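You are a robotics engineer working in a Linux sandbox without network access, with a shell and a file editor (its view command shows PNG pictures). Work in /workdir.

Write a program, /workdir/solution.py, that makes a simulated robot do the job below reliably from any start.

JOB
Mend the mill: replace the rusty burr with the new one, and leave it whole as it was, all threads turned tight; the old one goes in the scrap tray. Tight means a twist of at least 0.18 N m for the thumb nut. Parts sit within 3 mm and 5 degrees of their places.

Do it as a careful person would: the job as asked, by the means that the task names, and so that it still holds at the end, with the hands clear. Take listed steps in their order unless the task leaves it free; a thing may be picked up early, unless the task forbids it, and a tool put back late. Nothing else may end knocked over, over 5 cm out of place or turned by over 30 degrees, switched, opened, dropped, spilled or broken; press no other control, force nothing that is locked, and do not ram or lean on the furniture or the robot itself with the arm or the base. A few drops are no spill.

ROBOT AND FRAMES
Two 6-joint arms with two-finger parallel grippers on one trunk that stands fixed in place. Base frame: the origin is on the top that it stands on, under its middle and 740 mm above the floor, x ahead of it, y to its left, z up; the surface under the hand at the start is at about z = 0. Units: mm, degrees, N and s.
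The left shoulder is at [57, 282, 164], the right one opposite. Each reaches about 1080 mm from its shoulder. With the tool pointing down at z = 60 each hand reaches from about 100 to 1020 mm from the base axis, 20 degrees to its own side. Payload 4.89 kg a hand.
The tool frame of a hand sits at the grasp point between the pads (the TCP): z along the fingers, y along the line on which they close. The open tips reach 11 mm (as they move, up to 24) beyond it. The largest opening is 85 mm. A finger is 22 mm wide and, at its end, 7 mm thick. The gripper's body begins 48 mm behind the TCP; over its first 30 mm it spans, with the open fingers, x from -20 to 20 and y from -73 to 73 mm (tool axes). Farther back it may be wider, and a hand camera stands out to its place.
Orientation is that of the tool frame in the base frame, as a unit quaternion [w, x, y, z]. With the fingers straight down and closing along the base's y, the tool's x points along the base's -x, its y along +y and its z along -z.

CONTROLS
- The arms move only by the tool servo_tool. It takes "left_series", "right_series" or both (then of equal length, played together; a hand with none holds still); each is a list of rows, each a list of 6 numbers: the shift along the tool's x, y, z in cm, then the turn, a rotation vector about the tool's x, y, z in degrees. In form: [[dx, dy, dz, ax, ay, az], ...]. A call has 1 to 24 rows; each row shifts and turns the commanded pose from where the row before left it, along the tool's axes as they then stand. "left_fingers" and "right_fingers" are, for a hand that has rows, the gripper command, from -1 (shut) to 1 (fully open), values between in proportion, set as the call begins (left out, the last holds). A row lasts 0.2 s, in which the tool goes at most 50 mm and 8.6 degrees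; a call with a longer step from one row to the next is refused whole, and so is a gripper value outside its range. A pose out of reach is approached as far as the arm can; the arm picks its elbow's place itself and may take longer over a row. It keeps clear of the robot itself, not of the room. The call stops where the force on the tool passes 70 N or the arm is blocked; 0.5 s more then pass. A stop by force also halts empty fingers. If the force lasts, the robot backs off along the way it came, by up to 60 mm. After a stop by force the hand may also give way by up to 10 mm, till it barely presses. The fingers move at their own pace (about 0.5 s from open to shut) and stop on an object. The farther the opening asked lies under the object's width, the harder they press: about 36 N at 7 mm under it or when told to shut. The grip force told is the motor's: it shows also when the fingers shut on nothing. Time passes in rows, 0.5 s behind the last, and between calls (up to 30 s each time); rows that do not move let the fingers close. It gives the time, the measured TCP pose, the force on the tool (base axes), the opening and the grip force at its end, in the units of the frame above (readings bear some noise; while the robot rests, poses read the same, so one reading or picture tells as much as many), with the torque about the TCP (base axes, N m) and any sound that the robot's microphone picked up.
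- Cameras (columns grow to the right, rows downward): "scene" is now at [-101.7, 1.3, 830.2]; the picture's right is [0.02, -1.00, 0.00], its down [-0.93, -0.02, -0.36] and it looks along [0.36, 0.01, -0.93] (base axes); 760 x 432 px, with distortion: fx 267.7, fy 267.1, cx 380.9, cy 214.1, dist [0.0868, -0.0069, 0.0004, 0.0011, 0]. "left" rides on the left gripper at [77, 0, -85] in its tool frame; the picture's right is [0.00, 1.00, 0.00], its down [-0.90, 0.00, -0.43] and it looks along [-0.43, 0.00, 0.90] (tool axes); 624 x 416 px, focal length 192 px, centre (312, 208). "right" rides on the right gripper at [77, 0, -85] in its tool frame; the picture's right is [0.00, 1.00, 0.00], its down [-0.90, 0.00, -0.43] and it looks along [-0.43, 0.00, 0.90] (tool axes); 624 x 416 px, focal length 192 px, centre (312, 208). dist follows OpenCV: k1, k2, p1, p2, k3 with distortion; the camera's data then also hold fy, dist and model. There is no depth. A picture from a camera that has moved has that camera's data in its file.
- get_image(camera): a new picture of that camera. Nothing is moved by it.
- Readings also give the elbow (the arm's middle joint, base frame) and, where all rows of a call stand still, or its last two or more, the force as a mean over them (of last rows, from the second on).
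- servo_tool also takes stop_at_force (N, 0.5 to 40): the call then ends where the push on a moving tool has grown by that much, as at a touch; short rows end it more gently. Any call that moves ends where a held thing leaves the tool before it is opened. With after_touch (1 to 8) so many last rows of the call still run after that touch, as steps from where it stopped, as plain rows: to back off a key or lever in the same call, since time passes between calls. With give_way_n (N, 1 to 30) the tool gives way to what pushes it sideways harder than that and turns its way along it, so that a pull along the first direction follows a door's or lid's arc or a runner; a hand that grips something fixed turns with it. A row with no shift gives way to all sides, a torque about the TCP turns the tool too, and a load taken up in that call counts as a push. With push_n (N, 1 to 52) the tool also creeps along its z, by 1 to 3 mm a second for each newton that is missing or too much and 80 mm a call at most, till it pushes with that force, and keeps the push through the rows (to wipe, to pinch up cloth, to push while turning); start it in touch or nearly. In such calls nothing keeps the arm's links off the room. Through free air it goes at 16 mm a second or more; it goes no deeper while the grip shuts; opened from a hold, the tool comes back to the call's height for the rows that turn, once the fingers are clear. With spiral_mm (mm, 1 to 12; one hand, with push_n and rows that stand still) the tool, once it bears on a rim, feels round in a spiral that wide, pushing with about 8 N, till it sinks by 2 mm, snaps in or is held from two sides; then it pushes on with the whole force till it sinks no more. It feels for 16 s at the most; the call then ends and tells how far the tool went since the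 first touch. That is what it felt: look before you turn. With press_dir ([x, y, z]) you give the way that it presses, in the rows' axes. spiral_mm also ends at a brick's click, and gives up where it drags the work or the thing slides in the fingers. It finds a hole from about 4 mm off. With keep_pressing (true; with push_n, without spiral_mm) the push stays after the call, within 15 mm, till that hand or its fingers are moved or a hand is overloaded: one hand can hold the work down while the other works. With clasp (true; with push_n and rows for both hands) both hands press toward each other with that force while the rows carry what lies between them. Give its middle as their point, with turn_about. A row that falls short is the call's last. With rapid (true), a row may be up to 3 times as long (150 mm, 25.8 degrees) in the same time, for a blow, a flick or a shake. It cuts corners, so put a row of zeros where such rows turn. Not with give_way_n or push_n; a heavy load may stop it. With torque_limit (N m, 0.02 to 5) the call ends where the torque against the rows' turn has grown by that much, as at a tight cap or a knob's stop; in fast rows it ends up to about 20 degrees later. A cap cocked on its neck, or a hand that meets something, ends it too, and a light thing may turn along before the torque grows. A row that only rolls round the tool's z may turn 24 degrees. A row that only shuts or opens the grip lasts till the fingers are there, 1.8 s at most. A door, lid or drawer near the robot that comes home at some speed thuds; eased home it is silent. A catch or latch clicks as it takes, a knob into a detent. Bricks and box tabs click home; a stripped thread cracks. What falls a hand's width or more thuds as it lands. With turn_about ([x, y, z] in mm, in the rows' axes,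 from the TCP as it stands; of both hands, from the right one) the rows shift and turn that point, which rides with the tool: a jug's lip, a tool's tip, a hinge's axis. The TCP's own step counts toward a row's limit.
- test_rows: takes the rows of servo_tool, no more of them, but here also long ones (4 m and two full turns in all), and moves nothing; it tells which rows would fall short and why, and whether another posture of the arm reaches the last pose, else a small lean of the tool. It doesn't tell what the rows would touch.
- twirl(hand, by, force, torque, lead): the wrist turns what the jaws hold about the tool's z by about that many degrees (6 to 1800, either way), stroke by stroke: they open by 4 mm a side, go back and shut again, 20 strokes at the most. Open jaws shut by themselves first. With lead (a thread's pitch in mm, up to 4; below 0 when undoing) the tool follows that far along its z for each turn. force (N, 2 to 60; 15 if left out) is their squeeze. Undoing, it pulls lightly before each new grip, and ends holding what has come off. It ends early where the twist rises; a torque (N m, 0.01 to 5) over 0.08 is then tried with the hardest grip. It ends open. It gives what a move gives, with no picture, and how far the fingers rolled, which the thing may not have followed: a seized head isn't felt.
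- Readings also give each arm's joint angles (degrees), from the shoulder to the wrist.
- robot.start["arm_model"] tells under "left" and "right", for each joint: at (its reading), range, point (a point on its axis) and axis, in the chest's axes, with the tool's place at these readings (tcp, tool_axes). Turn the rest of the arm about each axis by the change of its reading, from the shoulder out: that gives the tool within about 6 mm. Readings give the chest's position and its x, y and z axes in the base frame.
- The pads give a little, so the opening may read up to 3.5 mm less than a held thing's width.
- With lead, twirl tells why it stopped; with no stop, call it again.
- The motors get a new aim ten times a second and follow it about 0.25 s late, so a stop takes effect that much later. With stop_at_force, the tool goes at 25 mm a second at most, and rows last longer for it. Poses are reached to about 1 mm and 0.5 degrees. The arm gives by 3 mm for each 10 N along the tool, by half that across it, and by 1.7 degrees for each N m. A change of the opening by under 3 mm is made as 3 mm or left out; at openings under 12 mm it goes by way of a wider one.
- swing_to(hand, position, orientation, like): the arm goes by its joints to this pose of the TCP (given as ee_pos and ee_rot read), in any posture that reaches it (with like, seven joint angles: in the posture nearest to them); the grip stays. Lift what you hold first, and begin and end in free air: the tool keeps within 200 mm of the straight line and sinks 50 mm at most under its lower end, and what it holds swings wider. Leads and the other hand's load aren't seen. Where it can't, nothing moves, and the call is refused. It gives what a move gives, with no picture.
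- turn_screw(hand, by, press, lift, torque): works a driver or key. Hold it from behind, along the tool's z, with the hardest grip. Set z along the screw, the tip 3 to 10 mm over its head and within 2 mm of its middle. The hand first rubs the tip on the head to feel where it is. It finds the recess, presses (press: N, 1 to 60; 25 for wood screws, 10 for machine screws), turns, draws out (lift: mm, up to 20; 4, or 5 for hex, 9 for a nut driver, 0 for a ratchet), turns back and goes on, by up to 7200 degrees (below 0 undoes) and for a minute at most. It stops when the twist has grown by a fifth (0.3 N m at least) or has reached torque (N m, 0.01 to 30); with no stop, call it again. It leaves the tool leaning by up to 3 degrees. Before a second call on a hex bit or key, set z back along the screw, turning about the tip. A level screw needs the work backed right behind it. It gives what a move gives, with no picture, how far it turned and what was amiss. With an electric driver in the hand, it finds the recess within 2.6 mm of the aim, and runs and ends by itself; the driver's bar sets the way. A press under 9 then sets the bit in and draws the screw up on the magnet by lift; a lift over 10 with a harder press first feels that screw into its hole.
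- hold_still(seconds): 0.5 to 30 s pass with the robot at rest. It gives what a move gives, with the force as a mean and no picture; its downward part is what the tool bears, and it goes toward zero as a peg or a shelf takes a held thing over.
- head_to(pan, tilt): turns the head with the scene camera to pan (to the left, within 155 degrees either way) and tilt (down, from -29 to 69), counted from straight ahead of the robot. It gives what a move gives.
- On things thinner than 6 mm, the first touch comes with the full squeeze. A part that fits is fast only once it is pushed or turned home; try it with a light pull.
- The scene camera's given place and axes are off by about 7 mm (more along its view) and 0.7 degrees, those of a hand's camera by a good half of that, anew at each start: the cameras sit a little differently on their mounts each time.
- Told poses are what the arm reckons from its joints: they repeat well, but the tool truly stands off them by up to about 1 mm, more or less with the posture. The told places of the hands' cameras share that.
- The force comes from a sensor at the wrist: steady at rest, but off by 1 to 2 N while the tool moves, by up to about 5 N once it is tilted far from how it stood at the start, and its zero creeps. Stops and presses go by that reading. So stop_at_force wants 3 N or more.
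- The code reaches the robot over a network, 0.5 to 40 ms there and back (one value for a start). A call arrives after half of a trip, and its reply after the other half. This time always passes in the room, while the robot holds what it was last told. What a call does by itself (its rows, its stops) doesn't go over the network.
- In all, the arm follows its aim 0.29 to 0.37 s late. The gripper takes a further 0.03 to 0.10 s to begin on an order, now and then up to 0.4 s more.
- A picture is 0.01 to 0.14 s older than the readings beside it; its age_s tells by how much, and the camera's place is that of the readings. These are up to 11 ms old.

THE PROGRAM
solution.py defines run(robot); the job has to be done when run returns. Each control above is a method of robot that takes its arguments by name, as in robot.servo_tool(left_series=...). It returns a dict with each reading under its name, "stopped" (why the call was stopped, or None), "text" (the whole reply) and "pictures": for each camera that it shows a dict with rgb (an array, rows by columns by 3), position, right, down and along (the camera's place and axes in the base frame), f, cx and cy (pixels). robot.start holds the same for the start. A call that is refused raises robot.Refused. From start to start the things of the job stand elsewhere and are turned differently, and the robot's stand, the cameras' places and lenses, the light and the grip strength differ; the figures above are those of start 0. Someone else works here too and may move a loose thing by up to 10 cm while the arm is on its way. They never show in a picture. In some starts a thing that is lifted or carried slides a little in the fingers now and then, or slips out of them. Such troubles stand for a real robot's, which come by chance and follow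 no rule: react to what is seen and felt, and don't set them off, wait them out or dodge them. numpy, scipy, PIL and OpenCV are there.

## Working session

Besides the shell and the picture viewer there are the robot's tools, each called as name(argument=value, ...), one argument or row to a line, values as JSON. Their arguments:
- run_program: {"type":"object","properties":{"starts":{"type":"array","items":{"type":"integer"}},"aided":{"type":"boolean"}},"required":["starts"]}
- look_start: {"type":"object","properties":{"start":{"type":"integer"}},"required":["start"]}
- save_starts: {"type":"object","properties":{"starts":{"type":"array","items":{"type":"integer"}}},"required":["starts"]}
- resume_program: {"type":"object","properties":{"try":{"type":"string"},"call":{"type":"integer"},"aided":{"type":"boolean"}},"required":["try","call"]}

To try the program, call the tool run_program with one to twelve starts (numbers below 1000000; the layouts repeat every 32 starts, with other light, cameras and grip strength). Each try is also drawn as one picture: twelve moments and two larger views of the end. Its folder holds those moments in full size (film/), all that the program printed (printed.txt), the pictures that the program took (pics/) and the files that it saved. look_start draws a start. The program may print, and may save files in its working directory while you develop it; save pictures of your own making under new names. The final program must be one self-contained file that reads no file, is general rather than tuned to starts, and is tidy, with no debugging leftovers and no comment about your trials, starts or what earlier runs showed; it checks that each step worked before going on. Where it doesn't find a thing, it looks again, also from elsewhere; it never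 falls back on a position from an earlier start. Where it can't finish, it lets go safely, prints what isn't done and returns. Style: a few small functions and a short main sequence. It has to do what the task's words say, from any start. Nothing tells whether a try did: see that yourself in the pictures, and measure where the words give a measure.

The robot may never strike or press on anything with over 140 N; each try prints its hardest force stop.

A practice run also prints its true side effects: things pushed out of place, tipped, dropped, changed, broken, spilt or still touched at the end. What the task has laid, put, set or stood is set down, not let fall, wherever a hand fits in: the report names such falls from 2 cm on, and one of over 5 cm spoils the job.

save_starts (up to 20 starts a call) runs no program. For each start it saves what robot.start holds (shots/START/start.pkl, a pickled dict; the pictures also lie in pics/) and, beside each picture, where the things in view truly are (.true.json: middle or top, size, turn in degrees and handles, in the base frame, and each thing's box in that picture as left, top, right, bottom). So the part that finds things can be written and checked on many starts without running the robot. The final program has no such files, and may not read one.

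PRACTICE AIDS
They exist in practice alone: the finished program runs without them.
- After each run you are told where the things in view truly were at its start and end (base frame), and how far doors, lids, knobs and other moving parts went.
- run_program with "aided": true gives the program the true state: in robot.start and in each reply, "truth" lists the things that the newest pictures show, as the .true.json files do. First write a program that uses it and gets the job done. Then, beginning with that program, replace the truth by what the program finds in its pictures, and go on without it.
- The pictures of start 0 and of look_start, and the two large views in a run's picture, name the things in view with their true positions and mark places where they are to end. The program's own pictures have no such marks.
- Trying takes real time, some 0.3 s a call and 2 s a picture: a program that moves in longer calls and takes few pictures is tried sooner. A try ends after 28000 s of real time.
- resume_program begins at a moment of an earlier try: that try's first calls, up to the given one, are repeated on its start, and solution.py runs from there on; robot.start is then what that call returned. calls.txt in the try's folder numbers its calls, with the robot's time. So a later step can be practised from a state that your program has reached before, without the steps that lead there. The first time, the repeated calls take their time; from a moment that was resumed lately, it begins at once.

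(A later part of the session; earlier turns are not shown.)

```bash
cd /workdir && cat src/6_handling.py src/7_job.py
```

```text
# ---------------------------------------------------------------- picking up and setting down

def leaning(tools):
    return np.degrees(np.arccos(np.clip(-tools[..., 2, 2], -1, 1)))


def wrist_can(tools):
    """Which tool poses lean little enough and keep the wrist's last joint off its ends."""
    outward = tools[:, :2, 3] - ARM_BASE
    plane = np.degrees(np.arctan2(outward[:, 1], outward[:, 0]) - np.arcsin(134 / np.maximum(norm(outward, axis=1), 135)))
    return (leaning(tools) < 58) & (np.abs(plane - [heading(tool) for tool in tools]) < 160)


def fitting_grasps(part):
    """Tool poses, in the part's frame, with which it can be fitted to the mill."""
    return np.array([downward((0, 0, part.grip_height), 180 + yaw) for yaw in part.yaws])


def righting_grasps(part):
    """Slanted grasps at a part's waist, each with the way up in which the part can then be set down."""
    level = np.degrees(np.arctan2(part.pose[2, 1], part.pose[2, 0])) if part.period == 0 else 0
    tip, found = finger_reach(part.width), []
    for yaw in part.flips:
        for slant in (0, 20, -20, 35, -35, 45, -45, 55, -55, 125, -125, 135, -135, 145, -145):
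            axes = turn(z=level + yaw) @ turn(y=180 + slant)
            rest = on_table(part, turn(y=-90 * np.sign(slant) * (abs(slant) > 90)) @ turn(z=-level - yaw))
            for bite in (12, 8, 5, 2.5):
                for shift in (0, 4, -4):
                    grasp = frame(part.waist) @ axes @ frame((shift, 0, bite - tip))
                    found.append((grasp, rest, 0.2 * abs(slant) - 2 * bite + abs(shift) + 30 * (abs(slant) > 90)))
    return [np.array(column) for column in zip(*found)]


def grasp_crowding(bench, part, tools):
    """How much the hand is hemmed in on its way to each grasp and while the fingers close."""
    ways = [(tools @ frame((0, 0, -25)), part.opening), (tools, part.opening), (tools, part.width)]
    fingers = placed_balls(inv(part.pose) @ tools, finger_balls(part.opening))
    fouling = np.maximum(1 + fingers[..., 3] - part.shape.distance(fingers[..., :3]), 0).sum(-1)
    return 10 * fouling + 10 * sum(bench.crowding(hand_balls(*way), 2, part) for way in ways)


def plan_grasp(bench, part):
    """The best grasp in the part's frame, and the way up to set it down in if it can't be fitted with that."""
    grasps = fitting_grasps(part)
    if part.mounted:
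        return min(grasps, key=lambda grasp: abs(heading(part.pose @ grasp) - heading(bench.mill.pose) - 180)), None
    tools = part.pose @ grasps
    costs = grasp_crowding(bench, part, tools) + [0.03 * abs(heading(tool) - 70) for tool in tools]
    if part.period > 90:
        costs += [0.3 * abs((yaw + 90) % 180 - 90) for yaw in part.yaws]
    choices = [(cost, grasp, None) for cost, grasp, can in zip(costs, grasps, wrist_can(tools)) if can]
    if min([cost for cost, _, _ in choices], default=np.inf) > 40 or not bench.hand.reaches(tools[costs.argmin()]):
        grasps, rests, costs = righting_grasps(part)
        can = wrist_can(part.pose @ grasps)
        grasps, rests, costs = grasps[can], rests[can], costs[can]
        down = hand_balls(rests @ grasps, part.width)
        costs += 90 + grasp_crowding(bench, part, part.pose @ grasps) + 200 * np.maximum(0.5 + down[..., 3] - down[..., 2], 0).sum(-1)
        choices += zip(costs + 0.3 * np.maximum(leaning(part.pose @ grasps) - 45, 0), grasps, rests)
    refused = []
    for cost, grasp, rest in sorted(choices, key=lambda choice: choice[0]):
        if cost < 900 and not any(np.allclose(grasp[:3, :3], other) for other in refused):
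            if bench.hand.reaches(part.pose @ grasp):
                return grasp, rest
            refused.append(grasp[:3, :3])
    raise Failure(f"the {part.name} lies where the hand cannot grip it")


def approach(bench, part):
    """Brings the open hand over the part, until a look from there shows it where it was expected."""
    for _ in range(6):
        grasp, rest = plan_grasp(bench, part)
        expected = part.pose
        if not bench.travel(expected @ grasp @ frame((0, 0, -60 if part.mounted else -45)), part.opening):
            raise Mishap(f"the hand did not get to the {part.name}")
        if bench.hand.read("width") < part.opening - 3:
            bench.hand.grip(part.opening)
        view = bench.look()
        if part.mounted and not bench.track(bench.mill, [view]):
            bench.find_moved(bench.mill)
        elif not bench.track(part, [view]):
            bench.find_loose(part)
        elif np.abs(offset(expected, part.pose)).max() < 3:
            return grasp, rest
    raise Mishap(f"the {part.name} did not stay in place")


def take(bench, part, grasp):
    hand, goal = bench.hand, part.pose @ grasp
    hand.move(goal @ frame((0, 0, -38)))
    hand.move(goal, step=5, stop_at_force=8)
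    if norm(offset(hand.pose(), goal)[:3]) > 4:
        raise Mishap(f"the fingers met something on their way to the {part.name}")
    if abs(hand.grip(0) - part.width) > 3.5:
        raise Mishap(f"the fingers missed the {part.name}")
    closing = hand.pose()[:3, 1]
    part.pose = frame(closing * (closing @ (hand.pose() - goal)[:3, 3])) @ part.pose
    if tilt(part.pose) < 5:
        bench.track(part, [bench.look()], 2)
    part.held = inv(hand.pose()) @ part.pose


def lift_off(bench, part):
    """Lifts the gripped part straight up, clear of what it sat on."""
    hand, threaded = bench.hand, norm(part.pose[:2, 3] - bench.mill.pose[:2, 3]) < 20
    hand.load, part.mounted = part, False
    if hand.move(lifted(hand.aim, max(170 - part.pose[2, 3], 15) if threaded else 15), step=5, stop_at_force=20):
        raise Mishap(f"the {part.name} is caught")


def release(bench, part):
    hand = bench.hand
    part.pose, hand.load = hand.pose() @ part.held, None
    hand.grip(part.opening)
    hand.move(hand.aim @ frame((0, 0, -45)), step=15)


def back_off(bench):
    """Puts down what is held, lets go, and draws the hand away."""
    hand, part = bench.hand, bench.hand.load
    if part:
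        hand.load = None
        hand.move(lifted(hand.aim, -(hand.pose() @ part.held)[2, 3]), step=5, stop_at_force=5)
        release(bench, part)
    elif hand.aim[2, 3] < 200:
        if hand.read("width") > 5:
            hand.grip(min(hand.read("width") + 8, 85))
        hand.move(hand.aim @ frame((0, 0, -45)), step=15)


def plan_spot(bench, part, rest):
    """A pose on the table, near by and with room round it, in which to set the held part down."""
    hand, here = bench.hand, bench.hand.aim[:2, 3]
    places = np.mgrid[105:410:15, -270:440:15, 10:11].reshape(3, -1).T
    places = places[np.minimum(norm(places[:, :2] - ARM_BASE, axis=1), norm(places[:, :2] - ARM_BASE * [1, -1], axis=1)) > 285]
    places = places[bench.crowding(np.c_[places, np.full(len(places), 6)][:, None], 20, part) == 0]
    tool = rest @ inv(part.held)
    tool = frame((*-(tool @ part.held)[:2, 3], 0)) @ tool
    yaws = range(-60, 181, 30)
    tools = np.array([frame((x, y, 0), yaw - heading(tool)) @ tool for x, y, _ in places for yaw in yaws])
    costs = np.array([0.2 * norm(tool[:2, 3] - here) + 0.05 * abs(heading(tool) - heading(hand.aim)) for tool in tools])
    costs += np.concatenate([bench.crowding(bench.moving_balls(some, part.opening), 28, part)
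                             for some in np.array_split(tools, 8)])
    tools, costs = tools[np.argsort(costs)[:300]], np.sort(costs)[:300]
    again = np.array([downward((*(tool @ part.held)[:2, 3], part.grip_height), heading(tool)) for tool in tools])
    costs += 10 * bench.crowding(hand_balls(again, part.opening), 6, part)
    for tool in tools[np.argsort(costs)[:60]]:
        if hand.reaches(tool):
            return tool @ part.held
    raise Failure(f"there is no room for the {part.name}")


def set_down(bench, part, target):
    """Sets the held part down gently at a pose, and checks that it stays there."""
    hand, goal = bench.hand, target @ inv(part.held)
    if not bench.travel(lifted(goal, 18)):
        raise Mishap(f"the hand did not get to the place for the {part.name}")
    if not hand.move(lifted(goal, -5), step=4, stop_at_force=5):
        raise Mishap(f"the {part.name} did not touch down")
    release(bench, part)
    part.pose = at_height(part.pose, target[2, 3])
    if not bench.track(part, [bench.look()]):
        raise Mishap(f"the {part.name} did not stay where it was put")


def park(bench, part):
    set_down(bench, part, plan_spot(bench, part, np.eye(4)))


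def fetch(bench, part):
    """Picks the part up so that it can be fitted, setting it upright first if it has to."""
    for _ in range(5):
        grasp, rest = approach(bench, part)
        take(bench, part, grasp)
        if part in bench.nuts and min(norm((bench.mill.pose @ nut.seat - part.pose)[:3, 3]) for nut in bench.nuts) < 12:
            unscrew(bench, part)
        lift_off(bench, part)
        if rest is None:
            return
        set_down(bench, part, plan_spot(bench, part, rest))
    raise Mishap(f"the {part.name} is not upright")


def bring(bench, part, finish):
    """Fetches a part and finishes with it, and begins again after a mishap."""
    for _ in range(6):
        try:
            fetch(bench, part)
            return finish(bench, part)
        except Mishap as mishap:
            print(f"Trying again: {mishap}.")
            back_off(bench)
            if not part.mounted:
                bench.find_loose(part)
    raise Failure(f"the {part.name} could not be handled")


# ---------------------------------------------------------------- the job

STROKE = -80, 205
TIGHT = 0.27


def make_room(robot, hand):
    """Takes both hands away from the far side of the table, and raises the idle one."""
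    idle = Hand(robot, "left")
    x, y, z = hand.aim[:3, 3]
    hand.move(downward((min(x, 290), y, max(z, 300)), 0))
    hand.move(STATIONS[1])
    x, y, z = idle.aim[:3, 3]
    idle.move(downward((min(x, 300), y, max(z, 400)), 0))
    idle.move(downward((230, 235, 620), 0))


def survey(bench):
    """Finds all things, and the error of the camera's mount."""
    hand, mill, views = bench.hand, bench.mill, []
    make_room(bench.robot, hand)
    for station in STATIONS[:2]:
        hand.move(station)
        views.append(bench.look())
    bench.find_stack([(bench.hopper, 100), (mill, 0)], views)
    rough = nearest_alike(bench.hopper.pose, frame(yaw=-90), 180)
    close, apparent = [], []
    for yaw, height in ((20, 240), (120, 215), (200, 240), (heading(rough) + 180, 215)):
        hand.move(downward((*rough[:2, 3], height), yaw))
        close.append(bench.look())
        starts = sweep(HOPPER, [spun(rough, angle) for angle in range(-12, 13, 3)], close[-1:], [], 20, 1.5)
        apparent.append(at_height(best_fit(HOPPER, starts[:2], close[-1:])[1], 0))
    mill.pose = calibrate(bench.lens, [(BODY, np.eye(4)), (HOPPER, bench.hopper.seat), (CRANK, frame((0, 0, 147.4)) @ turn(y=3))]
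                          + [(NUT, nut.seat) for nut in bench.nuts], close, apparent)
    mill.pose = nearest_alike(mill.pose, frame(yaw=-90), 180)
    for part in (bench.hopper, bench.rusty, *bench.nuts):
        part.pose, part.mounted = mill.pose @ part.seat, True
    turned = [mill.pose @ bench.crank.seat @ turn(z=angle) @ turn(y=3) for angle in range(0, 360, 3)]
    score, pose = best_fit(CRANK, sweep(CRANK, turned, close, bench.others(), 2, 1)[:2], close, bench.others())
    if score < SURE or not bench.track(bench.hopper, close):
        raise Failure("the mill does not look as expected")
    bench.crank.seat = bench.crank.seat @ turn(z=heading(pose) - heading(mill.pose))
    bench.crank.pose, bench.shaft.pose = pose, at_height(mill.pose @ bench.crank.seat, 0)
    bench.crank.mounted = bench.shaft.mounted = True
    bench.find_stack([(bench.block, 0), (bench.new, 20)], views + close)
    bench.find_stack([(bench.tray, 0)], views + close)
    bench.space.carve(views + close, bench.others())


def unscrew(bench, nut):
    """Turns the gripped nut off its stud, until a light pull lifts it."""
    hand, (low, high) = bench.hand, STROKE
    centre, height = nut.pose[:2, 3], nut.pose[2, 3]
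    for _ in range(14):
        hand.grip(36)
        hand.play(roll(low - heading(hand.aim)) + rise(min(height, 110) + nut.grip_height - hand.aim[2, 3]))
        if abs(hand.grip(0) - nut.width) > 3.5:
            raise Mishap("the fingers missed the thumb nut")
        before, height = hand.read("mean force")[2], height + (high - low) / 360
        hand.play(roll(high - low))
        if height > 110.1:
            hand.play(rise(4) + STILL * 3)
            if hand.read("mean force")[2] - before > -4:
                nut.pose = frame((*centre, 110 + 4))
                nut.held = inv(hand.pose()) @ frame((*hand.pose()[:2, 3], 110 + 4), heading(hand.aim) + 180)
                return
    raise Failure("a thumb nut does not come off")


def screw_on(bench, nut):
    """Turns the nut down its stud until the twist rises, and then tight."""
    hand, (low, high) = bench.hand, STROKE
    hand.load, height = None, 110
    for _ in range(11):
        hand.grip(36)
        hand.play(roll(high - heading(hand.aim)) + rise(max(height, 104) + nut.grip_height - hand.aim[2, 3]))
        if abs(hand.grip(0) - nut.width) > 3.5:
            raise Mishap("the thumb nut is not on its stud")
        height -= (high - low) / 360
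        if hand.play(roll(low - high), torque_limit=0.1):
            break
    hand.grip(36)
    hand.play(roll(150 - heading(hand.aim)) + rise(104 + nut.grip_height - hand.aim[2, 3]) + STILL)
    slack = hand.read("moment")[2]
    hand.grip(0)
    for _ in range(50):
        hand.play(roll(-4) + STILL)
        if hand.read("moment")[2] - slack > TIGHT:
            return
    raise Mishap("the thumb nut does not get tight")


def measure_hold(bench, part, view):
    """The pose of the part in the hand, where it may have slid down or turned since it was gripped."""
    expected, others = view.tool @ part.held, bench.others(part)
    turns = (0, -4, 4, -8, 8) if part.period > 90 else (0,)
    starts = [lifted(spun(expected, angle), -slide) for slide in (0, 2, 4, 7, 10) for angle in turns]
    starts.sort(key=lambda start: -match(part.shape, start, [view], others))
    score, pose = best_fit(part.shape, starts[:4], [view], others, HELD)
    return inv(view.tool) @ pose if score > 0.25 else part.held


def seat_pose(bench, part):
    """Where the part has to go, turned the way that suits the hand best."""
    seat = bench.mill.pose @ part.seat
    if part is bench.crank:
        seat[:2, 3] = bench.shaft.pose[:2, 3]
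    return nearest_alike(seat, downward((0, 0, 0), heading(bench.mill.pose) + 180) @ part.held, part.period)


def hover(bench, part, height):
    """Holds the part over its seat, and gives the tool pose that seats it, going by a new picture."""
    hand = bench.hand
    for _ in range(4):
        expected = seat_pose(bench, part) @ inv(part.held)
        if norm(offset(hand.aim, expected)[:2]) > 8:
            bench.travel(lifted(expected, height))
        elif hand.move(lifted(expected, height), step=5, stop_at_force=part.force):
            return expected
        view = bench.look()
        if not bench.track(bench.mill, [view]):
            bench.find_moved(bench.mill)
            continue
        part.held = measure_hold(bench, part, view)
        goal = seat_pose(bench, part) @ inv(part.held)
        if np.abs(offset(hand.pose(), goal)[[0, 1, 5]]).max() < 2.5:
            return goal
        hand.move(at_height(goal, hand.aim[2, 3]))
    raise Mishap(f"the {part.name} cannot be lined up")


def insert(bench, part):
    """Lowers the held part onto its seat, feeling for it where it catches."""
    hand, extra = bench.hand, 6 if part in bench.nuts else 0
    if norm(part.seat[:2, 3]) < 20 and part.seat[2, 3] + part.entry < 166:
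        hand.move(at_height(hover(bench, part, 172 - part.seat[2, 3]), hand.aim[2, 3]))
    for _ in range(3):
        goal = lifted(hover(bench, part, part.entry + extra + 4), extra)
        hand.move(at_height(goal, hand.aim[2, 3]))
        hand.move(at_height(hand.aim, goal[2, 3] - 6), step=4, stop_at_force=part.force)
        for feeling in ({}, {"spiral_mm": 3}):
            if hand.pose()[2, 3] - goal[2, 3] > 2:
                hand.play(STILL * 2, push_n=part.force + 2, **feeling)
        if hand.pose()[2, 3] - goal[2, 3] < 2:
            return
        hand.move(at_height(hand.aim, goal[2, 3] + part.entry + 4), step=10)
    park(bench, part)
    raise Mishap(f"the {part.name} did not go home")


def check_seated(bench, part):
    """Checks by sight that the part sits at its place on the mill."""
    part.pose, part.mounted = nearest_alike(bench.mill.pose @ part.seat, part.pose, part.period), True
    views = [bench.look()]
    if not bench.track(bench.mill, views):
        views = look_from_both_sides(bench, 210)
    seat = part.pose
    if not bench.track(part, views, 4) or norm(offset(seat, part.pose)[:2]) > 3 or abs(offset(seat, part.pose)[5]) > 7:
        part.mounted = False
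        raise Mishap(f"the {part.name} does not sit right")


def fit_part(bench, part):
    insert(bench, part)
    if part in bench.nuts:
        screw_on(bench, part)
    release(bench, part)
    check_seated(bench, part)


def look_from_both_sides(bench, height):
    for _ in range(3):
        views = []
        for side in (-70, 70):
            yaw = np.clip(heading(bench.mill.pose) + 180 + side, -60, 190)
            bench.travel(downward((*bench.mill.pose[:2, 3], height), yaw), 64)
            views.append(bench.look())
        if bench.track(bench.mill, views):
            return views
        bench.find_moved(bench.mill)
    raise Failure("the mill does not stay in place")


def align_shaft(bench):
    """Turns the shaft by its flats so that the crank will point the way it did."""
    hand, shaft = bench.hand, bench.shaft
    for _ in range(4):
        views, others = look_from_both_sides(bench, 195), bench.others(shaft)
        wanted = at_height(bench.mill.pose @ bench.crank.seat, 0)
        starts = sweep(SHAFT, [spun(wanted, angle) for angle in range(-30, 30, 6)], views, others, 3, 0.5)
        shaft.pose = nearest_alike(best_fit(SHAFT, starts[:4], views, others)[1], wanted, 60)
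        error = offset(shaft.pose, wanted)[5]
        if abs(error) < 2:
            return
        flats = nearest_alike(shaft.pose, frame(yaw=-100), 60) @ downward((0, 0, 177), 180)
        bench.travel(lifted(flats, 18), 24)
        if not hand.move(flats, step=5, stop_at_force=8):
            hand.grip(0)
            hand.move(spun(flats, error))
            hand.grip(24)
        hand.move(lifted(hand.aim, 18))


def fit_crank(bench, crank):
    """Seats the crank. It has play on the shaft: let go level it drops askew, so it is leant onto the shaft first."""
    hand = bench.hand
    insert(bench, crank)
    for limit in np.linspace(3.7, 4.8, 10):
        leant = frame((*(hand.aim @ crank.held)[:2, 3], 148), heading(bench.mill.pose @ crank.seat)) @ turn(y=2)
        hand.move(lifted(leant, 2) @ inv(crank.held), step=5)
        hand.move(lifted(leant, -1.3) @ inv(crank.held), step=1)
        hand.bear(np.array([0.7, 0, 3.2]))
        release(bench, crank)
        views, seat = look_from_both_sides(bench, 210), bench.mill.pose @ crank.seat
        starts = [lifted(seat, z) @ turn(z=yaw) @ turn(y=droop) for z in (0, 1.5) for yaw in (-3, 0, 3) for droop in (2, 4.5)]
        score, crank.pose = best_fit(CRANK, starts, views, bench.others(crank), (2, 2, 2, 5, 5, 5))
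        error = offset(seat, crank.pose)
        if score < SURE or norm(error[:3]) > 4 or tilt(crank.pose) > 7:
            raise Mishap("the crank does not sit right")
        crank.mounted = True
        if norm(error[3:]) < limit:
            return
        take(bench, crank, approach(bench, crank)[0])
    raise Failure("the crank hangs askew")


def discard(bench, burr):
    """Sets the burr down in the middle of the scrap tray."""
    tray = bench.tray
    for _ in range(3):
        target = nearest_alike(lifted(tray.pose, 4), downward((0, 0, 0), 150) @ burr.held, 90)
        bench.travel(lifted(target @ inv(burr.held), 80))
        expected = tray.pose
        if not bench.track(tray, [bench.look()]):
            bench.find_moved(tray)
        elif norm(offset(expected, tray.pose)[:2]) < 6:
            return set_down(bench, burr, target)
    raise Mishap("the scrap tray did not stay in place")


def run(robot):
    bench = Bench(robot)
    steps = [("finding the things", survey),
             ("taking off the crank", bring, bench.crank, park),
             *[("taking off a thumb nut", bring, nut, park) for nut in bench.nuts],
             ("taking off the hopper", bring, bench.hopper, park),
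             ("putting the rusty burr in the scrap tray", bring, bench.rusty, discard),
             ("fitting the new burr", bring, bench.new, fit_part),
             ("fitting the hopper", bring, bench.hopper, fit_part),
             *[("tightening a thumb nut", bring, nut, fit_part) for nut in bench.nuts],
             ("turning the shaft back", align_shaft),
             ("fitting the crank", bring, bench.crank, fit_crank)]
    try:
        while steps:
            _, action, *arguments = steps[0]
            action(bench, *arguments)
            steps.pop(0)
        print("The mill is mended.")
    except (Failure, Mishap, robot.Refused) as trouble:
        print(f"Stopped: {trouble}. Not done: {', '.join(step[0] for step in steps)}.")
        back_off(bench)
    bench.hand.move(at_height(bench.hand.aim, 300))
```

```bash
cd /workdir && cat src/9_dev.py x1.py vt.py show.py tr.py ck.py
```

```text
# ---- development logging
import pickle, time, traceback, sys
LOG = []
def _caller():
    f = sys._getframe(2); names = []
    while f and len(names) < 3:
        if not f.f_code.co_name.startswith(('_', '<')): names.append(f.f_code.co_name)
        f = f.f_back
    return '<'.join(names)
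class Spy:
    def __init__(s, robot): s.r = robot; s.start = robot.start; s.Refused = robot.Refused; s.t = 0; s.n = 0
    def get_image(s, **k):
        r = s.r.get_image(**k); s.n += 1
        LOG.append(dict(tag='pic', n=s.n, who=_caller(), t=s.t, pic={a: b for a, b in r['pictures']['right'].items() if a != 'rgb'}, truth=r.get('truth'),
                        p=BENCH[0].hand.pose()[:3, 3], R=BENCH[0].hand.pose()[:3, :3], w=float(BENCH[0].hand.read('width')),
                        things=[(t.name, None if t.pose is None else t.pose.copy()) for t in BENCH[0].things], corr=BENCH[0].lens and BENCH[0].lens.correction))
        return r
    def test_rows(s, **k):
        r = s.r.test_rows(**k); s.n += 1
        if 'every row' not in r['text']: LOG.append(dict(tag='test', n=s.n, t=s.t, text=r['text']))
        return r
    def servo_tool(s, **k):
        r = s.r.servo_tool(**k); s.n += 1; s.t = r['t']
        ex = [l for l in r['text'].split('\n') if not l.startswith(('t:', 'left_', 'right_', 'chest', 'head pan', 'right joints', 'left joints'))]
        P = frame(r['right_ee_pos'], rotation=Rotation.from_quat(np.roll(r['right_ee_rot'], -1)).as_matrix())
        LOG.append(dict(tag='move', n=s.n, who=_caller(), t=r['t'], p=P[:3, 3], yaw=heading(P), lean=float(leaning(P)), F=r['right_force'], M=r['right_moment'], w=r['right_width'], ex=ex,
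                        opt={a: b for a, b in k.items() if 'series' not in a}))
        return r
BENCH = []
_init, _best_fit, _run, _print = Bench.__init__, best_fit, run, print
def _bench_init(s, robot): _init(s, robot); BENCH[:] = [s]
Bench.__init__ = _bench_init
def best_fit(shape, poses, views, others=(), errors=FLAT):
    out = _best_fit(shape, poses, views, others, errors)
    name = [t.name for t in BENCH[0].things if t.shape is shape][0]
    LOG.append(dict(tag='fit', who=_caller(), name=name, score=out[0], pose=out[1], start=poses[0], t=BENCH[0].robot.t, n=BENCH[0].robot.n))
    return out
def print(*a):
    _print('[%.0f s, call %d]' % (BENCH[0].robot.t, BENCH[0].robot.n), *a); LOG.append(dict(tag='say', t=BENCH[0].robot.t, n=BENCH[0].robot.n, text=' '.join(map(str, a))))
def run(robot):
    try: _run(Spy(robot))
    except Exception: _print(traceback.format_exc()[-900:])
    finally: pickle.dump(LOG, open('log.pkl', 'wb'))
def _exp(robot):
    bench=Bench(robot);h=bench.hand
    yaw=heading(h.aim);top=downward((266.9,42.3,164.2+24.4),yaw)
    def about(dx,pitch):return top@frame((dx,0,0))@frame((0,0,24.4))@turn(y=-pitch)@frame((0,0,-24.4))
    def report():
        r=robot.r.get_image(camera='right');h.aim=h.pose()
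        return [(t['tilt'],int(t['foot_top_z'][0])) for t in r['truth'] if t['name']=='mill crank'][0]
    def force(): return (h.read('mean force')-h.free_force)@top[:3,:3]
    def reset():
        g=lifted(about(0,4.5),-15.5);h.arrive(lifted(g,22),42);h.move(g,step=5);h.grip(0);h.move(lifted(g,2),step=5);h.grip(42);h.move(lifted(g,25),step=10)
        return report()
    tl=report();_print(tl)
    for dx,pitch in ((0,0),(0,2),(-6,0),(-6,2),(-14,0)):
        line='dx %s pitch %s:'%(dx,pitch)
        for press,drag in ((4,0),(4,.7),(4,1.5),(8,1.5),(8,3)):
            if tl[0]<5: tl=reset();line+=' [reset %s]'%(tl,)
            g=about(dx,pitch)
            h.arrive(lifted(g,12),0);h.grip(0);h.move(lifted(g,-4),step=2,stop_at_force=3)
            h.bear(np.array([0,0,press]));z=h.pose()[2,3]
            h.play([[drag/30,0,0,0,0,0]]*3+STILL*3);f=force()
            h.play([[0,0,-(press*.3+1.5)/200,0,0,0]]*20)
            h.move(lifted(top,15),step=10)
            tl=report();line+=' %s/%s z%.1f F(%.1f %.1f %.1f)%s'%(press,drag,z,*f,tl)
        _print(line)
_run=_exp
import pickle,glob,time,sys
exec(''.join(open(f).read() for f in sorted(glob.glob('/workdir/src/[1-8]_*.py'))))
from data import load,load2,pic,rgb,true,sheet
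SH={'mill body':BODY,'red hopper':HOPPER,'thumb nut':NUT,'new burr':burr_shape('steel'),'rusty burr':burr_shape('rust'),'mill crank':CRANK,'maple block':BLOCK,'scrap tray':TRAY,'cone shaft':SHAFT}
CEN={'cone shaft':(0,0,112.5),'mill body':(0,0,57.5),'red hopper':(0,0,21),'thumb nut':(0,0,10),'new burr':(0,0,11),'rusty burr':(0,0,11),'mill crank':(37.5,0,18),'maple block':(0,0,10),'scrap tray':(0,0,14)}
def tpose(t):
    R=frame(yaw=t['yaw'])@turn(y=t['tilt'] if t['name']=='mill crank' and t['tilt']<6 else 0)
    P=frame(t['centre'])@R@frame(-np.array(CEN[t['name']],float))
    if t['tilt']==0:P[2,3]=t['foot_top_z'][0]
    if t['name']=='cone shaft':P[2,3]=0
    return P
def view(e,lens): return View(pic(e),lens,frame(e['p'],rotation=e['R']),e['w'])
def draw(v,items,crop=(162,40,462,340),s=3,gain=1.5):
    l,t,r,b=crop
    im=cv2.resize((255*(v.rgb[t:b,l:r]/255)**(1/gain)).astype(np.uint8),None,fx=s,fy=s,interpolation=cv2.INTER_CUBIC)
    for i,(sh,P) in enumerate(items):
        for p in v.outline(sh,P,items[:i]+items[i+1:])[2]:
            q=(p-[l,t]+.5)*s-.5
            if 0<=q[0]<im.shape[1]-1 and 0<=q[1]<im.shape[0]-1: cv2.circle(im,(int(q[0]*16),int(q[1]*16)),12,(0,255,0),-1,cv2.LINE_AA,4)
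    return im
np.set_printoptions(suppress=True,linewidth=200)
class FakeRobot:
    def __init__(s,e): s.start={'right_ee_pos':e['p'],'right_ee_rot':np.roll(Rotation.from_matrix(e['R']).as_quat(),1),'right_width':e['w']}
    def test_rows(s,**k): return {'text':'every row'}
def bench_at(run,n):
    L,P=load2(run);e=[p for p in P if p['n']<=n][-1]
    b=Bench(FakeRobot(e));b.lens=Lens(pic(P[0]));b.lens.correction=P[-1]['corr']
    S=[p for p in P if 'survey' in p['who']]
    for t,(_,pose) in zip(b.things,P[len(S)]['things']):t.pose=pose
    b.space.carve([view(p,b.lens) for p in S[:6]],b.others())
    for t,(_,pose) in zip(b.things,e['things']):t.pose=pose
    return b,L,P
def space_pic(b,s=6):
    h=(b.space.field<0).sum(2)*CELL
    im=cv2.applyColorMap(np.clip(h*255/290,0,255).astype(np.uint8)[::-1,::-1],cv2.COLORMAP_JET)[...,::-1]
    im=cv2.resize(im,None,fx=s,fy=s,interpolation=cv2.INTER_NEAREST)
    for sh,p in b.others():
        for q in apply(p,sh.sparse): cv2.circle(im,(int((516-q[1])/CELL*s),int((556-q[0])/CELL*s)),1,(255,255,255),-1)
    return im
import pickle,sys,numpy as np
exec(open('/workdir/src/1_geometry.py').read())
np.set_printoptions(suppress=True,precision=1,linewidth=200)
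L=pickle.load(open(sys.argv[1]+'/log.pkl','rb'));a,b=float(sys.argv[2]),float(sys.argv[3]);kinds=sys.argv[4] if len(sys.argv)>4 else 'move fit say test pic'
k=0
for e in L:
    k+=e['tag']=='pic'
    if not a<=e['t']<=b or e['tag'] not in kinds:continue
    if e['tag']=='move':print(e['n'],'%.1f'%e['t'],e['who'].replace('move<','').replace('play<','')[:26],e['p'],'y%.0f l%.0f'%(e['yaw'],e['lean']),'F',np.array(e['F']),'M%.2f w%.1f'%(e['M'][2],e['w']),*[x.replace('(right hand)','')[:110].split('; the commanded')[0] for x in e['ex']])
    elif e['tag']=='fit':print(e['n'],'   fit',e['who'].replace('best_fit<','')[:24],e['name'],'%.2f'%e['score'],e['pose'][:3,3],'y%.1f t%.0f'%(heading(e['pose']),tilt(e['pose'])),'d',offset(e['start'],e['pose'])[[0,1,2,5]])
    elif e['tag']=='pic':print(e['n'],'  pic',k)
    else:print(e['n'],e['tag'],e['text'][:170])
import pickle,sys
L=pickle.load(open(sys.argv[1]+'/log.pkl','rb'));names=sys.argv[2].split(',');last=None
for e in L:
    if e['tag']=='pic' and e['truth']:
        s=[(t['name'][-6:],[int(v) for v in t['centre']],int(t['yaw']),t['tilt']) for t in e['truth'] if 'centre' in t and any(n in t['name'] for n in names)]
        if s!=last and s:print(e['n'],'%.0f'%e['t'],e['who'][:24],*s)
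        last=s
from vt import *
for r in sys.argv[1:]:
    L=pickle.load(open(r+'/log.pkl','rb'));out=[]
    for i,e in enumerate(L):
        if e['tag']=='fit' and 'fit_crank' in e['who'] and 'track' not in e['who']:
            pc=[x for x in L[:i] if x['tag']=='pic'][-1]
            if not pc['truth']:out.append('%.1f'%tilt(e['pose']));continue
            t=true(pc,'mill crank')[0];m=true(pc,'mill body')[0];mill=pc['things'][0][1]
            out.append('%.1f/%d(y%.1f/%d)'%(tilt(e['pose']),t['tilt'],heading(e['pose'])-heading(mill),t['yaw']-m['yaw']))
    print(r[-7:],*out)
```

```bash
cd /workdir && ls runs | tail -30 && cat runs/026*/printed.txt | head -40
```

```text
020_start0
020_start3
021_start0
022_start0
023_start0
023_start1
023_start10
023_start11
023_start2
023_start3
023_start4
023_start5
023_start6
023_start7
023_start8
023_start9
024_start0
025_start10
025_start12
025_start13
025_start14
025_start15
025_start16
025_start17
025_start18
025_start19
025_start20
025_start5
025_start9
026_start12
(5, 140)
dx 0 pitch 0: 4/0 z189.0 F(-0.3 0.8 -4.1)(4, 142) [reset (5, 141)] 4/0.7 z189.1 F(0.1 0.0 -3.3)(4, 142) [reset (5, 141)] 4/1.5 z189.0 F(-2.6 -0.4 -3.3)(5, 140) 8/1.5 z189.2 F(-1.4 0.1 -8.0)(5, 140) 8/3 z188.8 F(-4.8 -0.2 -8.5)(3, 143)
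dx 0 pitch 2: [reset (5, 140)] 4/0 z189.2 F(-0.0 -0.2 -3.6)(5, 140) 4/0.7 z188.7 F(-0.7 0.5 -2.2)(3, 143) [reset (5, 141)] 4/1.5 z189.0 F(-1.6 0.2 -4.1)(3, 143) [reset (5, 140)] 8/1.5 z188.8 F(-1.9 -0.0 -6.6)(3, 143) [reset (5, 140)] 8/3 z188.6 F(-3.7 0.4 -6.9)(3, 143)
dx -6 pitch 0: [reset (5, 140)] 4/0 z189.2 F(-0.8 -0.4 -3.2)(4, 142) [reset (5, 141)] 4/0.7 z189.0 F(-0.3 -0.1 -5.2)(5, 140) 4/1.5 z189.1 F(-1.0 0.5 -4.0)(3, 142) [reset (5, 140)] 8/1.5 z188.7 F(-1.5 -0.0 -9.7)(3, 143) [reset (5, 140)] 8/3 z189.0 F(-3.5 0.6 -7.4)(3, 142)
dx -6 pitch 2: [reset (5, 140)] 4/0 z188.9 F(-0.3 0.1 -3.8)(4, 142) [reset (5, 140)] 4/0.7 z189.0 F(-0.9 0.1 -5.1)(3, 144) [reset (5, 140)] 4/1.5 z189.0 F(-1.2 0.9 -3.9)(3, 144) [reset (5, 140)] 8/1.5 z188.9 F(-3.1 -1.1 -7.5)(4, 142) [reset (5, 140)] 8/3 z189.0 F(-3.0 0.0 -8.4)(4, 142)
dx -14 pitch 0: [reset (5, 141)] 4/0 z189.2 F(-0.9 -0.9 -3.1)(3, 142) [reset (5, 141)] 4/0.7 z189.2 F(-0.9 0.8 -5.2)(5, 140) 4/1.5 z189.2 F(-1.4 0.5 -3.7)(4, 142) [reset (6, 141)] 8/1.5 z188.9 F(-2.6 0.2 -8.3)(3, 142) [reset (5, 140)] 8/3 z188.9 F(-5.1 1.1 -7.8)(5, 140)
```

```bash
cd /workdir && cat runs/025_start10/printed.txt; cat runs/025_start16/printed.txt; cat runs/025_start9/printed.txt; cat data.py
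```

```text
[465 s, call 329] Trying again: the hopper is not upright.
[625 s, call 499] Trying again: the hopper is not upright.
[789 s, call 670] Trying again: the hopper is not upright.
[952 s, call 842] Trying again: the hopper is not upright.
[1118 s, call 1014] Trying again: the hopper is not upright.
[1280 s, call 1185] Trying again: the hopper is not upright.
[1326 s, call 1227] Stopped: the hopper could not be handled. Not done: fitting the hopper, tightening a thumb nut, tightening a thumb nut, turning the shaft back, fitting the crank.
[161 s, call 75] Trying again: the thumb nut slipped out of the fingers.
[192 s, call 94] Stopped: the thumb nut lies where the hand cannot grip it. Not done: taking off a thumb nut, taking off a thumb nut, taking off the hopper, putting the rusty burr in the scrap tray, fitting the new burr, fitting the hopper, tightening a thumb nut, tightening a thumb nut, turning the shaft back, fitting the crank.
[512 s, call 281] Trying again: the thumb nut slipped out of the fingers.
[580 s, call 322] Trying again: the thumb nut is not on its stud.
[721 s, call 398] Trying again: the thumb nut slipped out of the fingers.
[784 s, call 432] Trying again: the thumb nut did not touch down.
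[865 s, call 477] Trying again: the thumb nut is not on its stud.
[1275 s, call 710] The mill is mended.
import pickle,glob,numpy as np,cv2
def load(d):
    L=[e for e in pickle.load(open(d+'/log.pkl','rb')) if 'pic' in e]
    fs=sorted(f for f in glob.glob(d+'/pics/*_right.png') if not f.endswith('/000_right.png'))
    if 'rgb' not in L[0]['pic']:
        assert len(fs)==len(L),(d,len(fs),len(L))
        for e,f in zip(L,fs): e['file']=f
    return L
def rgb(e):
    return e['pic']['rgb'] if 'rgb' in e['pic'] else cv2.imread(e['file'])[...,::-1].copy()
def pic(e): return dict(e['pic'],rgb=rgb(e))
def true(e,name): return [t for t in e['truth'] if t['name']==name and 'centre' in t]
def sheet(ims,cols,out,scale=1):
    ims=[cv2.resize(i,None,fx=scale,fy=scale,interpolation=cv2.INTER_CUBIC) if scale!=1 else i for i in ims]
    h=max(i.shape[0] for i in ims);w=max(i.shape[1] for i in ims)
    M=np.zeros((h*((len(ims)+cols-1)//cols),w*cols,3),np.uint8)
    for k,i in enumerate(ims):M[k//cols*h:k//cols*h+i.shape[0],k%cols*w:k%cols*w+i.shape[1]]=i
    cv2.imwrite(out,M[...,::-1])
def load2(d):
    L=pickle.load(open(d+'/log.pkl','rb'));P=[e for e in L if e['tag']=='pic']
    fs=sorted(f for f in glob.glob(d+'/pics/*_right.png') if not f.endswith('/000_right.png'))
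    assert len(fs)==len(P),(len(fs),len(P))
    for e,f in zip(P,fs): e['file']=f
    return L,P
```

```bash
cd /workdir && python3 show.py runs/025_start9 500 600; python3 tr.py runs/025_start9 nut | cut -c1-220 | sed -n 1,80p
```

```text
273 501.4 arrive [283.  226.4 206.8] y90 l0 F [-1.1 -0.8  0.6] M0.00 w42.4
274 503.5 arrive [282.3 226.7  73. ] y90 l0 F [-0.8 -0.9  0.2] M0.02 w42.4
275   pic 37
275    fit track<approach<fetch thumb nut 0.65 [283.3 226.8   0. ] y-29.9 t0 d [ 0.3 -0.4 -0.  -0. ]
276 505.2 take [283.  226.7  67.1] y90 l0 F [-0.3 -0.2  0.7] M0.01 w42.4
277 507.7 take [283.7 225.8  29.7] y90 l0 F [-0.7 -0.7 -0.1] M0.01 w42.4
278 508.9 grip<take [283.7 225.8  29.7] y90 l0 F [-0.2 -0.5  0.3] M0.01 w25.9
279   pic 38
279    fit track<take<fetch thumb nut 0.70 [283.7 227.3  -0. ] y-29.7 t0 d [-0.1  0.5 -0.   0.2]
280 511.0 lift_off [283.5 226.3  44.1] y90 l0 F [-0.4 -0.5 -0.8] M-0.02 w25.9
281 512.3 arrive [282.6 226.4 162.3] y90 l0 F [-0.7 -0.5 -0.2] M-0.01 w0.0 stopped in row 4 : the held thing left the tool
281 say Trying again: the thumb nut slipped out of the fingers.
282 514.0 back_off [282.5 226.2 207.8] y90 l0 F [-0.2 -0.5 -0.6] M-0.02 w0.0
283 515.7 grip<find_loose [282.5 226.2 207.7] y90 l0 F [-0.6 -0.6 -0.5] M-0.01 w84.8
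284 517.1 arrive [282.3 226.1 219.9] y90 l0 F [-0.4 -0.5 -0.3] M-0.01 w84.8
285 520.2 arrive [282.8 227.7 219.6] y180 l0 F [-0.3 -1.   0.1] M0.00 w84.8
286   pic 39
287 521.6 arrive [282.5 227.8 220.6] y180 l0 F [-0.3 -0.7  0.1] M0.00 w84.8
288 525.3 arrive [282.4 227.9 220.4] y65 l0 F [-0.6 -0.5  0. ] M0.01 w84.8
289   pic 40
290 529.6 arrive [282.4 228.1 220.2] y-50 l0 F [-0.5 -0.4 -0.2] M0.00 w84.8
291 530.7 arrive [282.3 228.1 220.2] y-50 l0 F [-0.4 -0.1 -0.2] M0.00 w84.8
292   pic 41
292    fit find_loose<bring<run thumb nut 0.05 [283.3 228.3 133.4] y-29.7 t2 d [0.6 0.5 0.8 0.1]
293 533.0 arrive [248.6 223.1 220. ] y-50 l0 F [-0.1 -0.5 -0.1] M-0.01 w84.8
294 534.9 arrive [249.1 223.7  99.7] y-50 l0 F [ 0.  -0.2  0.1] M0.02 w84.8
295   pic 42
296 536.4 arrive [248.7 223.7 110.1] y-50 l0 F [-0.4 -0.6 -0.4] M-0.02 w84.8
297 540.1 arrive [246.8 223.8 110.4] y65 l0 F [-0.3 -0.5 -0.3] M-0.01 w84.8
298 541.2 arrive [247.  223.9 100.7] y65 l0 F [-0.6 -0.6  0.3] M0.01 w84.8
299   pic 43
300 542.9 arrive [247.2 224.1 110.4] y65 l0 F [-0.4 -0.3  0.2] M-0.01 w84.8
301 546.5 arrive [248.2 223.9 110. ] y180 l0 F [-0.8 -0.3 -0.1] M-0.01 w84.8
302 547.6 arrive [248.2 224.1  99.7] y180 l0 F [-0.4 -0.4  0.2] M0.00 w84.8
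303   pic 44
303    fit fit_lying<find_loose<bri thumb nut 0.55 [245.1 220.6   0.1] y-0.4 t3 d [-0.5  0.4 -0.9 -0.4]
303    fit fit_lying<find_loose<bri thumb nut 0.55 [244.9 221.    0.2] y-1.0 t5 d [-0.2  0.4  0.1 -0.5]
303    fit fit_lying<find_loose<bri thumb nut 0.55 [245.  221.    0.7] y-0.9 t5 d [ 0.1  0.  -0.   0.1]
306 554.0 arrive [248.  224.1 110. ] y180 l0 F [-0.7 -0.3 -0.3] M0.00 w84.8
307 555.8 arrive [249.6 216.4 109.5] y149 l5 F [ 0.   0.  -0.4] M0.01 w42.0
308 557.1 arrive [249.5 216.3  74.2] y149 l5 F [-0.3 -0.3  0.1] M0.02 w42.0
309   pic 45
309    fit track<approach<fetch thumb nut 0.53 [243.  222.    0.7] y-30.9 t5 d [-2.   1.  -0.  -0.1]
310 558.7 take [247.4 217.6  67.9] y149 l5 F [ 0.1 -0.6  0.3] M0.00 w42.0
311 561.2 take [245.6 220.4  29.5] y149 l5 F [ 0.  -0.6  0.2] M0.00 w42.0
312 563.1 grip<take [245.6 220.3  29.6] y149 l5 F [-0.3 -0.5  0.4] M0.00 w27.6
313 564.8 lift_off [245.7 220.1  44.8] y149 l5 F [ 0.1 -0.3 -0.8] M-0.01 w27.6
314 566.3 arrive [244.8 219.9 162.7] y149 l5 F [-0.2 -0.2 -0.6] M-0.02 w27.6
315 569.4 arrive [209.5 143.9 161.1] y65 l0 F [-0.3 -0.3 -0.3] M0.01 w27.6
316 570.5 arrive [209.3 143.4 151.4] y65 l0 F [-0.1 -0.1 -0.3] M0.01 w27.6
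317   pic 46
317    fit track<hover<insert mill 0.58 [180.6  85.4   0. ] y-116.4 t0 d [ 0.4  0.2 -0.  -0.4]
317    fit measure_hold<hover<inser thumb nut 0.48 [209.5 144.1 115. ] y-115.9 t0 d [ 0.  -0.  -0.3 -0.1]
318 572.4 insert [209.5 144.3 151.1] y64 l1 F [ 0.  -0.2 -0.2] M0.01 w27.6
319 574.6 insert [209.5 144.5 140.1] y64 l1 F [-0.4 -0.2 -0.2] M0.02 w25.2
320 575.9 grip<screw_on [209.5 144.5 140.1] y64 l1 F [-0.3  0.1  0.2] M0.02 w36.4
321 578.0 screw_on<fit_part [209.8 144.2 138.9] y205 l1 F [-0.6 -0.3  0.1] M0.02 w36.0
322 579.5 grip<screw_on [209.8 144.2 139. ] y204 l1 F [-0.6 -0.3  0.5] M0.00 w0.0
322 say Trying again: the thumb nut is not on its stud.
323 580.4 back_off [209.6 144.5 161.7] y204 l1 F [-0.3 -0.5 -0.1] M-0.02 w0.0 stopped in row 3 : the held thing left the tool
324 581.5 arrive [209.4 144.1 199.7] y204 l1 F [-0.2 -0.1 -0.2] M-0.02 w0.0
325 583.2 grip<find_loose [209.4 144.1 199.6] y204 l1 F [-0.4 -0.5 -0.2] M-0.02 w85.2
326 584.6 arrive [209.6 144.1 219.7] y204 l1 F [-0.4 -0.3 -0.4] M-0.01 w85.2
327 586.1 arrive [209.5 144.3 219.8] y180 l0 F [-0.6 -0.2 -0.5] M-0.01 w85.2
328   pic 47
329 587.6 arrive [209.5 144.3 219.8] y180 l0 F [-0.8 -0.3 -0.3] M-0.01 w85.2
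330 591.3 arrive [209.5 144.1 220.1] y65 l0 F [-0.6 -0.4  0. ] M0.01 w85.2
331   pic 48
332 595.5 arrive [209.4 144.2 219.7] y-50 l0 F [-0.6 -0.7  0.2] M0.00 w85.2
333 596.6 arrive [209.4 144.2 219.7] y-50 l0 F [-0.7 -0.5 -0.1] M-0.01 w85.2
334   pic 49
334    fit find_loose<bring<run thumb nut 0.07 [209.2 144.2 121.8] y-115.9 t2 d [-0.3  0.1 -0.5 -0.1]
335 600.0 arrive [327.6  78.7 219.7] y-50 l0 F [-0.3  0.3  0.1] M0.00 w85.2
6 10 look<survey<run ('mb nut', [211, 144, 114], -116, 0) ('mb nut', [153, 25, 114], -116, 0)
80 167 look<set_down<park ('mb nut', [211, 144, 114], -116, 0) ('mb nut', [270, -15, 10], -78, 0)
128 262 look<set_down<park ('mb nut', [284, 226, 10], -56, 0) ('mb nut', [270, -15, 10], -78, 0)
219 399 look<take<fetch ('mb nut', [284, 226, 10], -56, 0) ('mb nut', [269, -15, 10], -77, 0)
224 405 look<hover<insert ('mb nut', [284, 226, 10], -56, 0) ('mb nut', [153, 25, 133], -73, 0)
269 497 look<check_seated<fit_pa ('mb nut', [284, 226, 10], -56, 0) ('mb nut', [152, 25, 114], -116, 0)
286 520 look<look_around<find_lo ('mb nut', [247, 219, 15], -112, 134) ('mb nut', [152, 25, 114], -116, 0)
317 570 look<hover<insert ('mb nut', [210, 141, 137], 159, 140) ('mb nut', [152, 25, 114], -116, 0)
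328 586 look<look_around<find_lo ('mb nut', [330, 79, 12], 46, 61) ('mb nut', [152, 25, 114], -116, 0)
362 651 look<set_down<fetch ('mb nut', [322, -165, 10], 49, 0) ('mb nut', [152, 25, 114], -116, 0)
380 680 look<set_down<fetch ('mb nut', [312, -164, 13], 38, 90) ('mb nut', [152, 25, 114], -116, 0)
389 691 look<take<fetch ('mb nut', [309, -164, 13], 43, 87) ('mb nut', [152, 25, 114], -116, 0)
394 699 look<hover<insert ('mb nut', [210, 146, 138], 30, 88) ('mb nut', [152, 25, 114], -116, 0)
405 732 look<look_around<find_lo ('mb nut', [201, 128, 116], 156, 61) ('mb nut', [152, 25, 114], -116, 0)
425 771 look<take<fetch ('mb nut', [200, 130, 116], 148, 62) ('mb nut', [152, 25, 114], -117, 0)
440 795 look<look_around<find_lo ('mb nut', [301, 195, 12], -143, 61) ('mb nut', [152, 25, 114], -117, 0)
465 839 look<take<fetch ('mb nut', [301, 195, 12], -142, 61) ('mb nut', [152, 25, 114], -117, 0)
470 846 look<hover<insert ('mb nut', [206, 141, 135], -148, 62) ('mb nut', [152, 25, 114], -117, 0)
483 872 look<look_around<find_lo ('mb nut', [215, 201, 10], -133, 0) ('mb nut', [153, 25, 114], -117, 0)
507 918 look<take<fetch ('mb nut', [214, 201, 10], -132, 0) ('mb nut', [153, 25, 114], -117, 0)
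516 930 look<set_down<fetch ('mb nut', [302, 195, 10], -79, 0) ('mb nut', [153, 25, 114], -117, 0)
525 940 look<take<fetch ('mb nut', [300, 196, 10], -78, 0) ('mb nut', [153, 25, 114], -117, 0)
530 947 look<hover<insert ('mb nut', [212, 143, 133], -74, 1) ('mb nut', [153, 25, 114], -117, 0)
575 1048 look<check_seated<fit_pa ('mb nut', [212, 143, 114], -91, 0) ('mb nut', [153, 25, 114], -117, 0)
```

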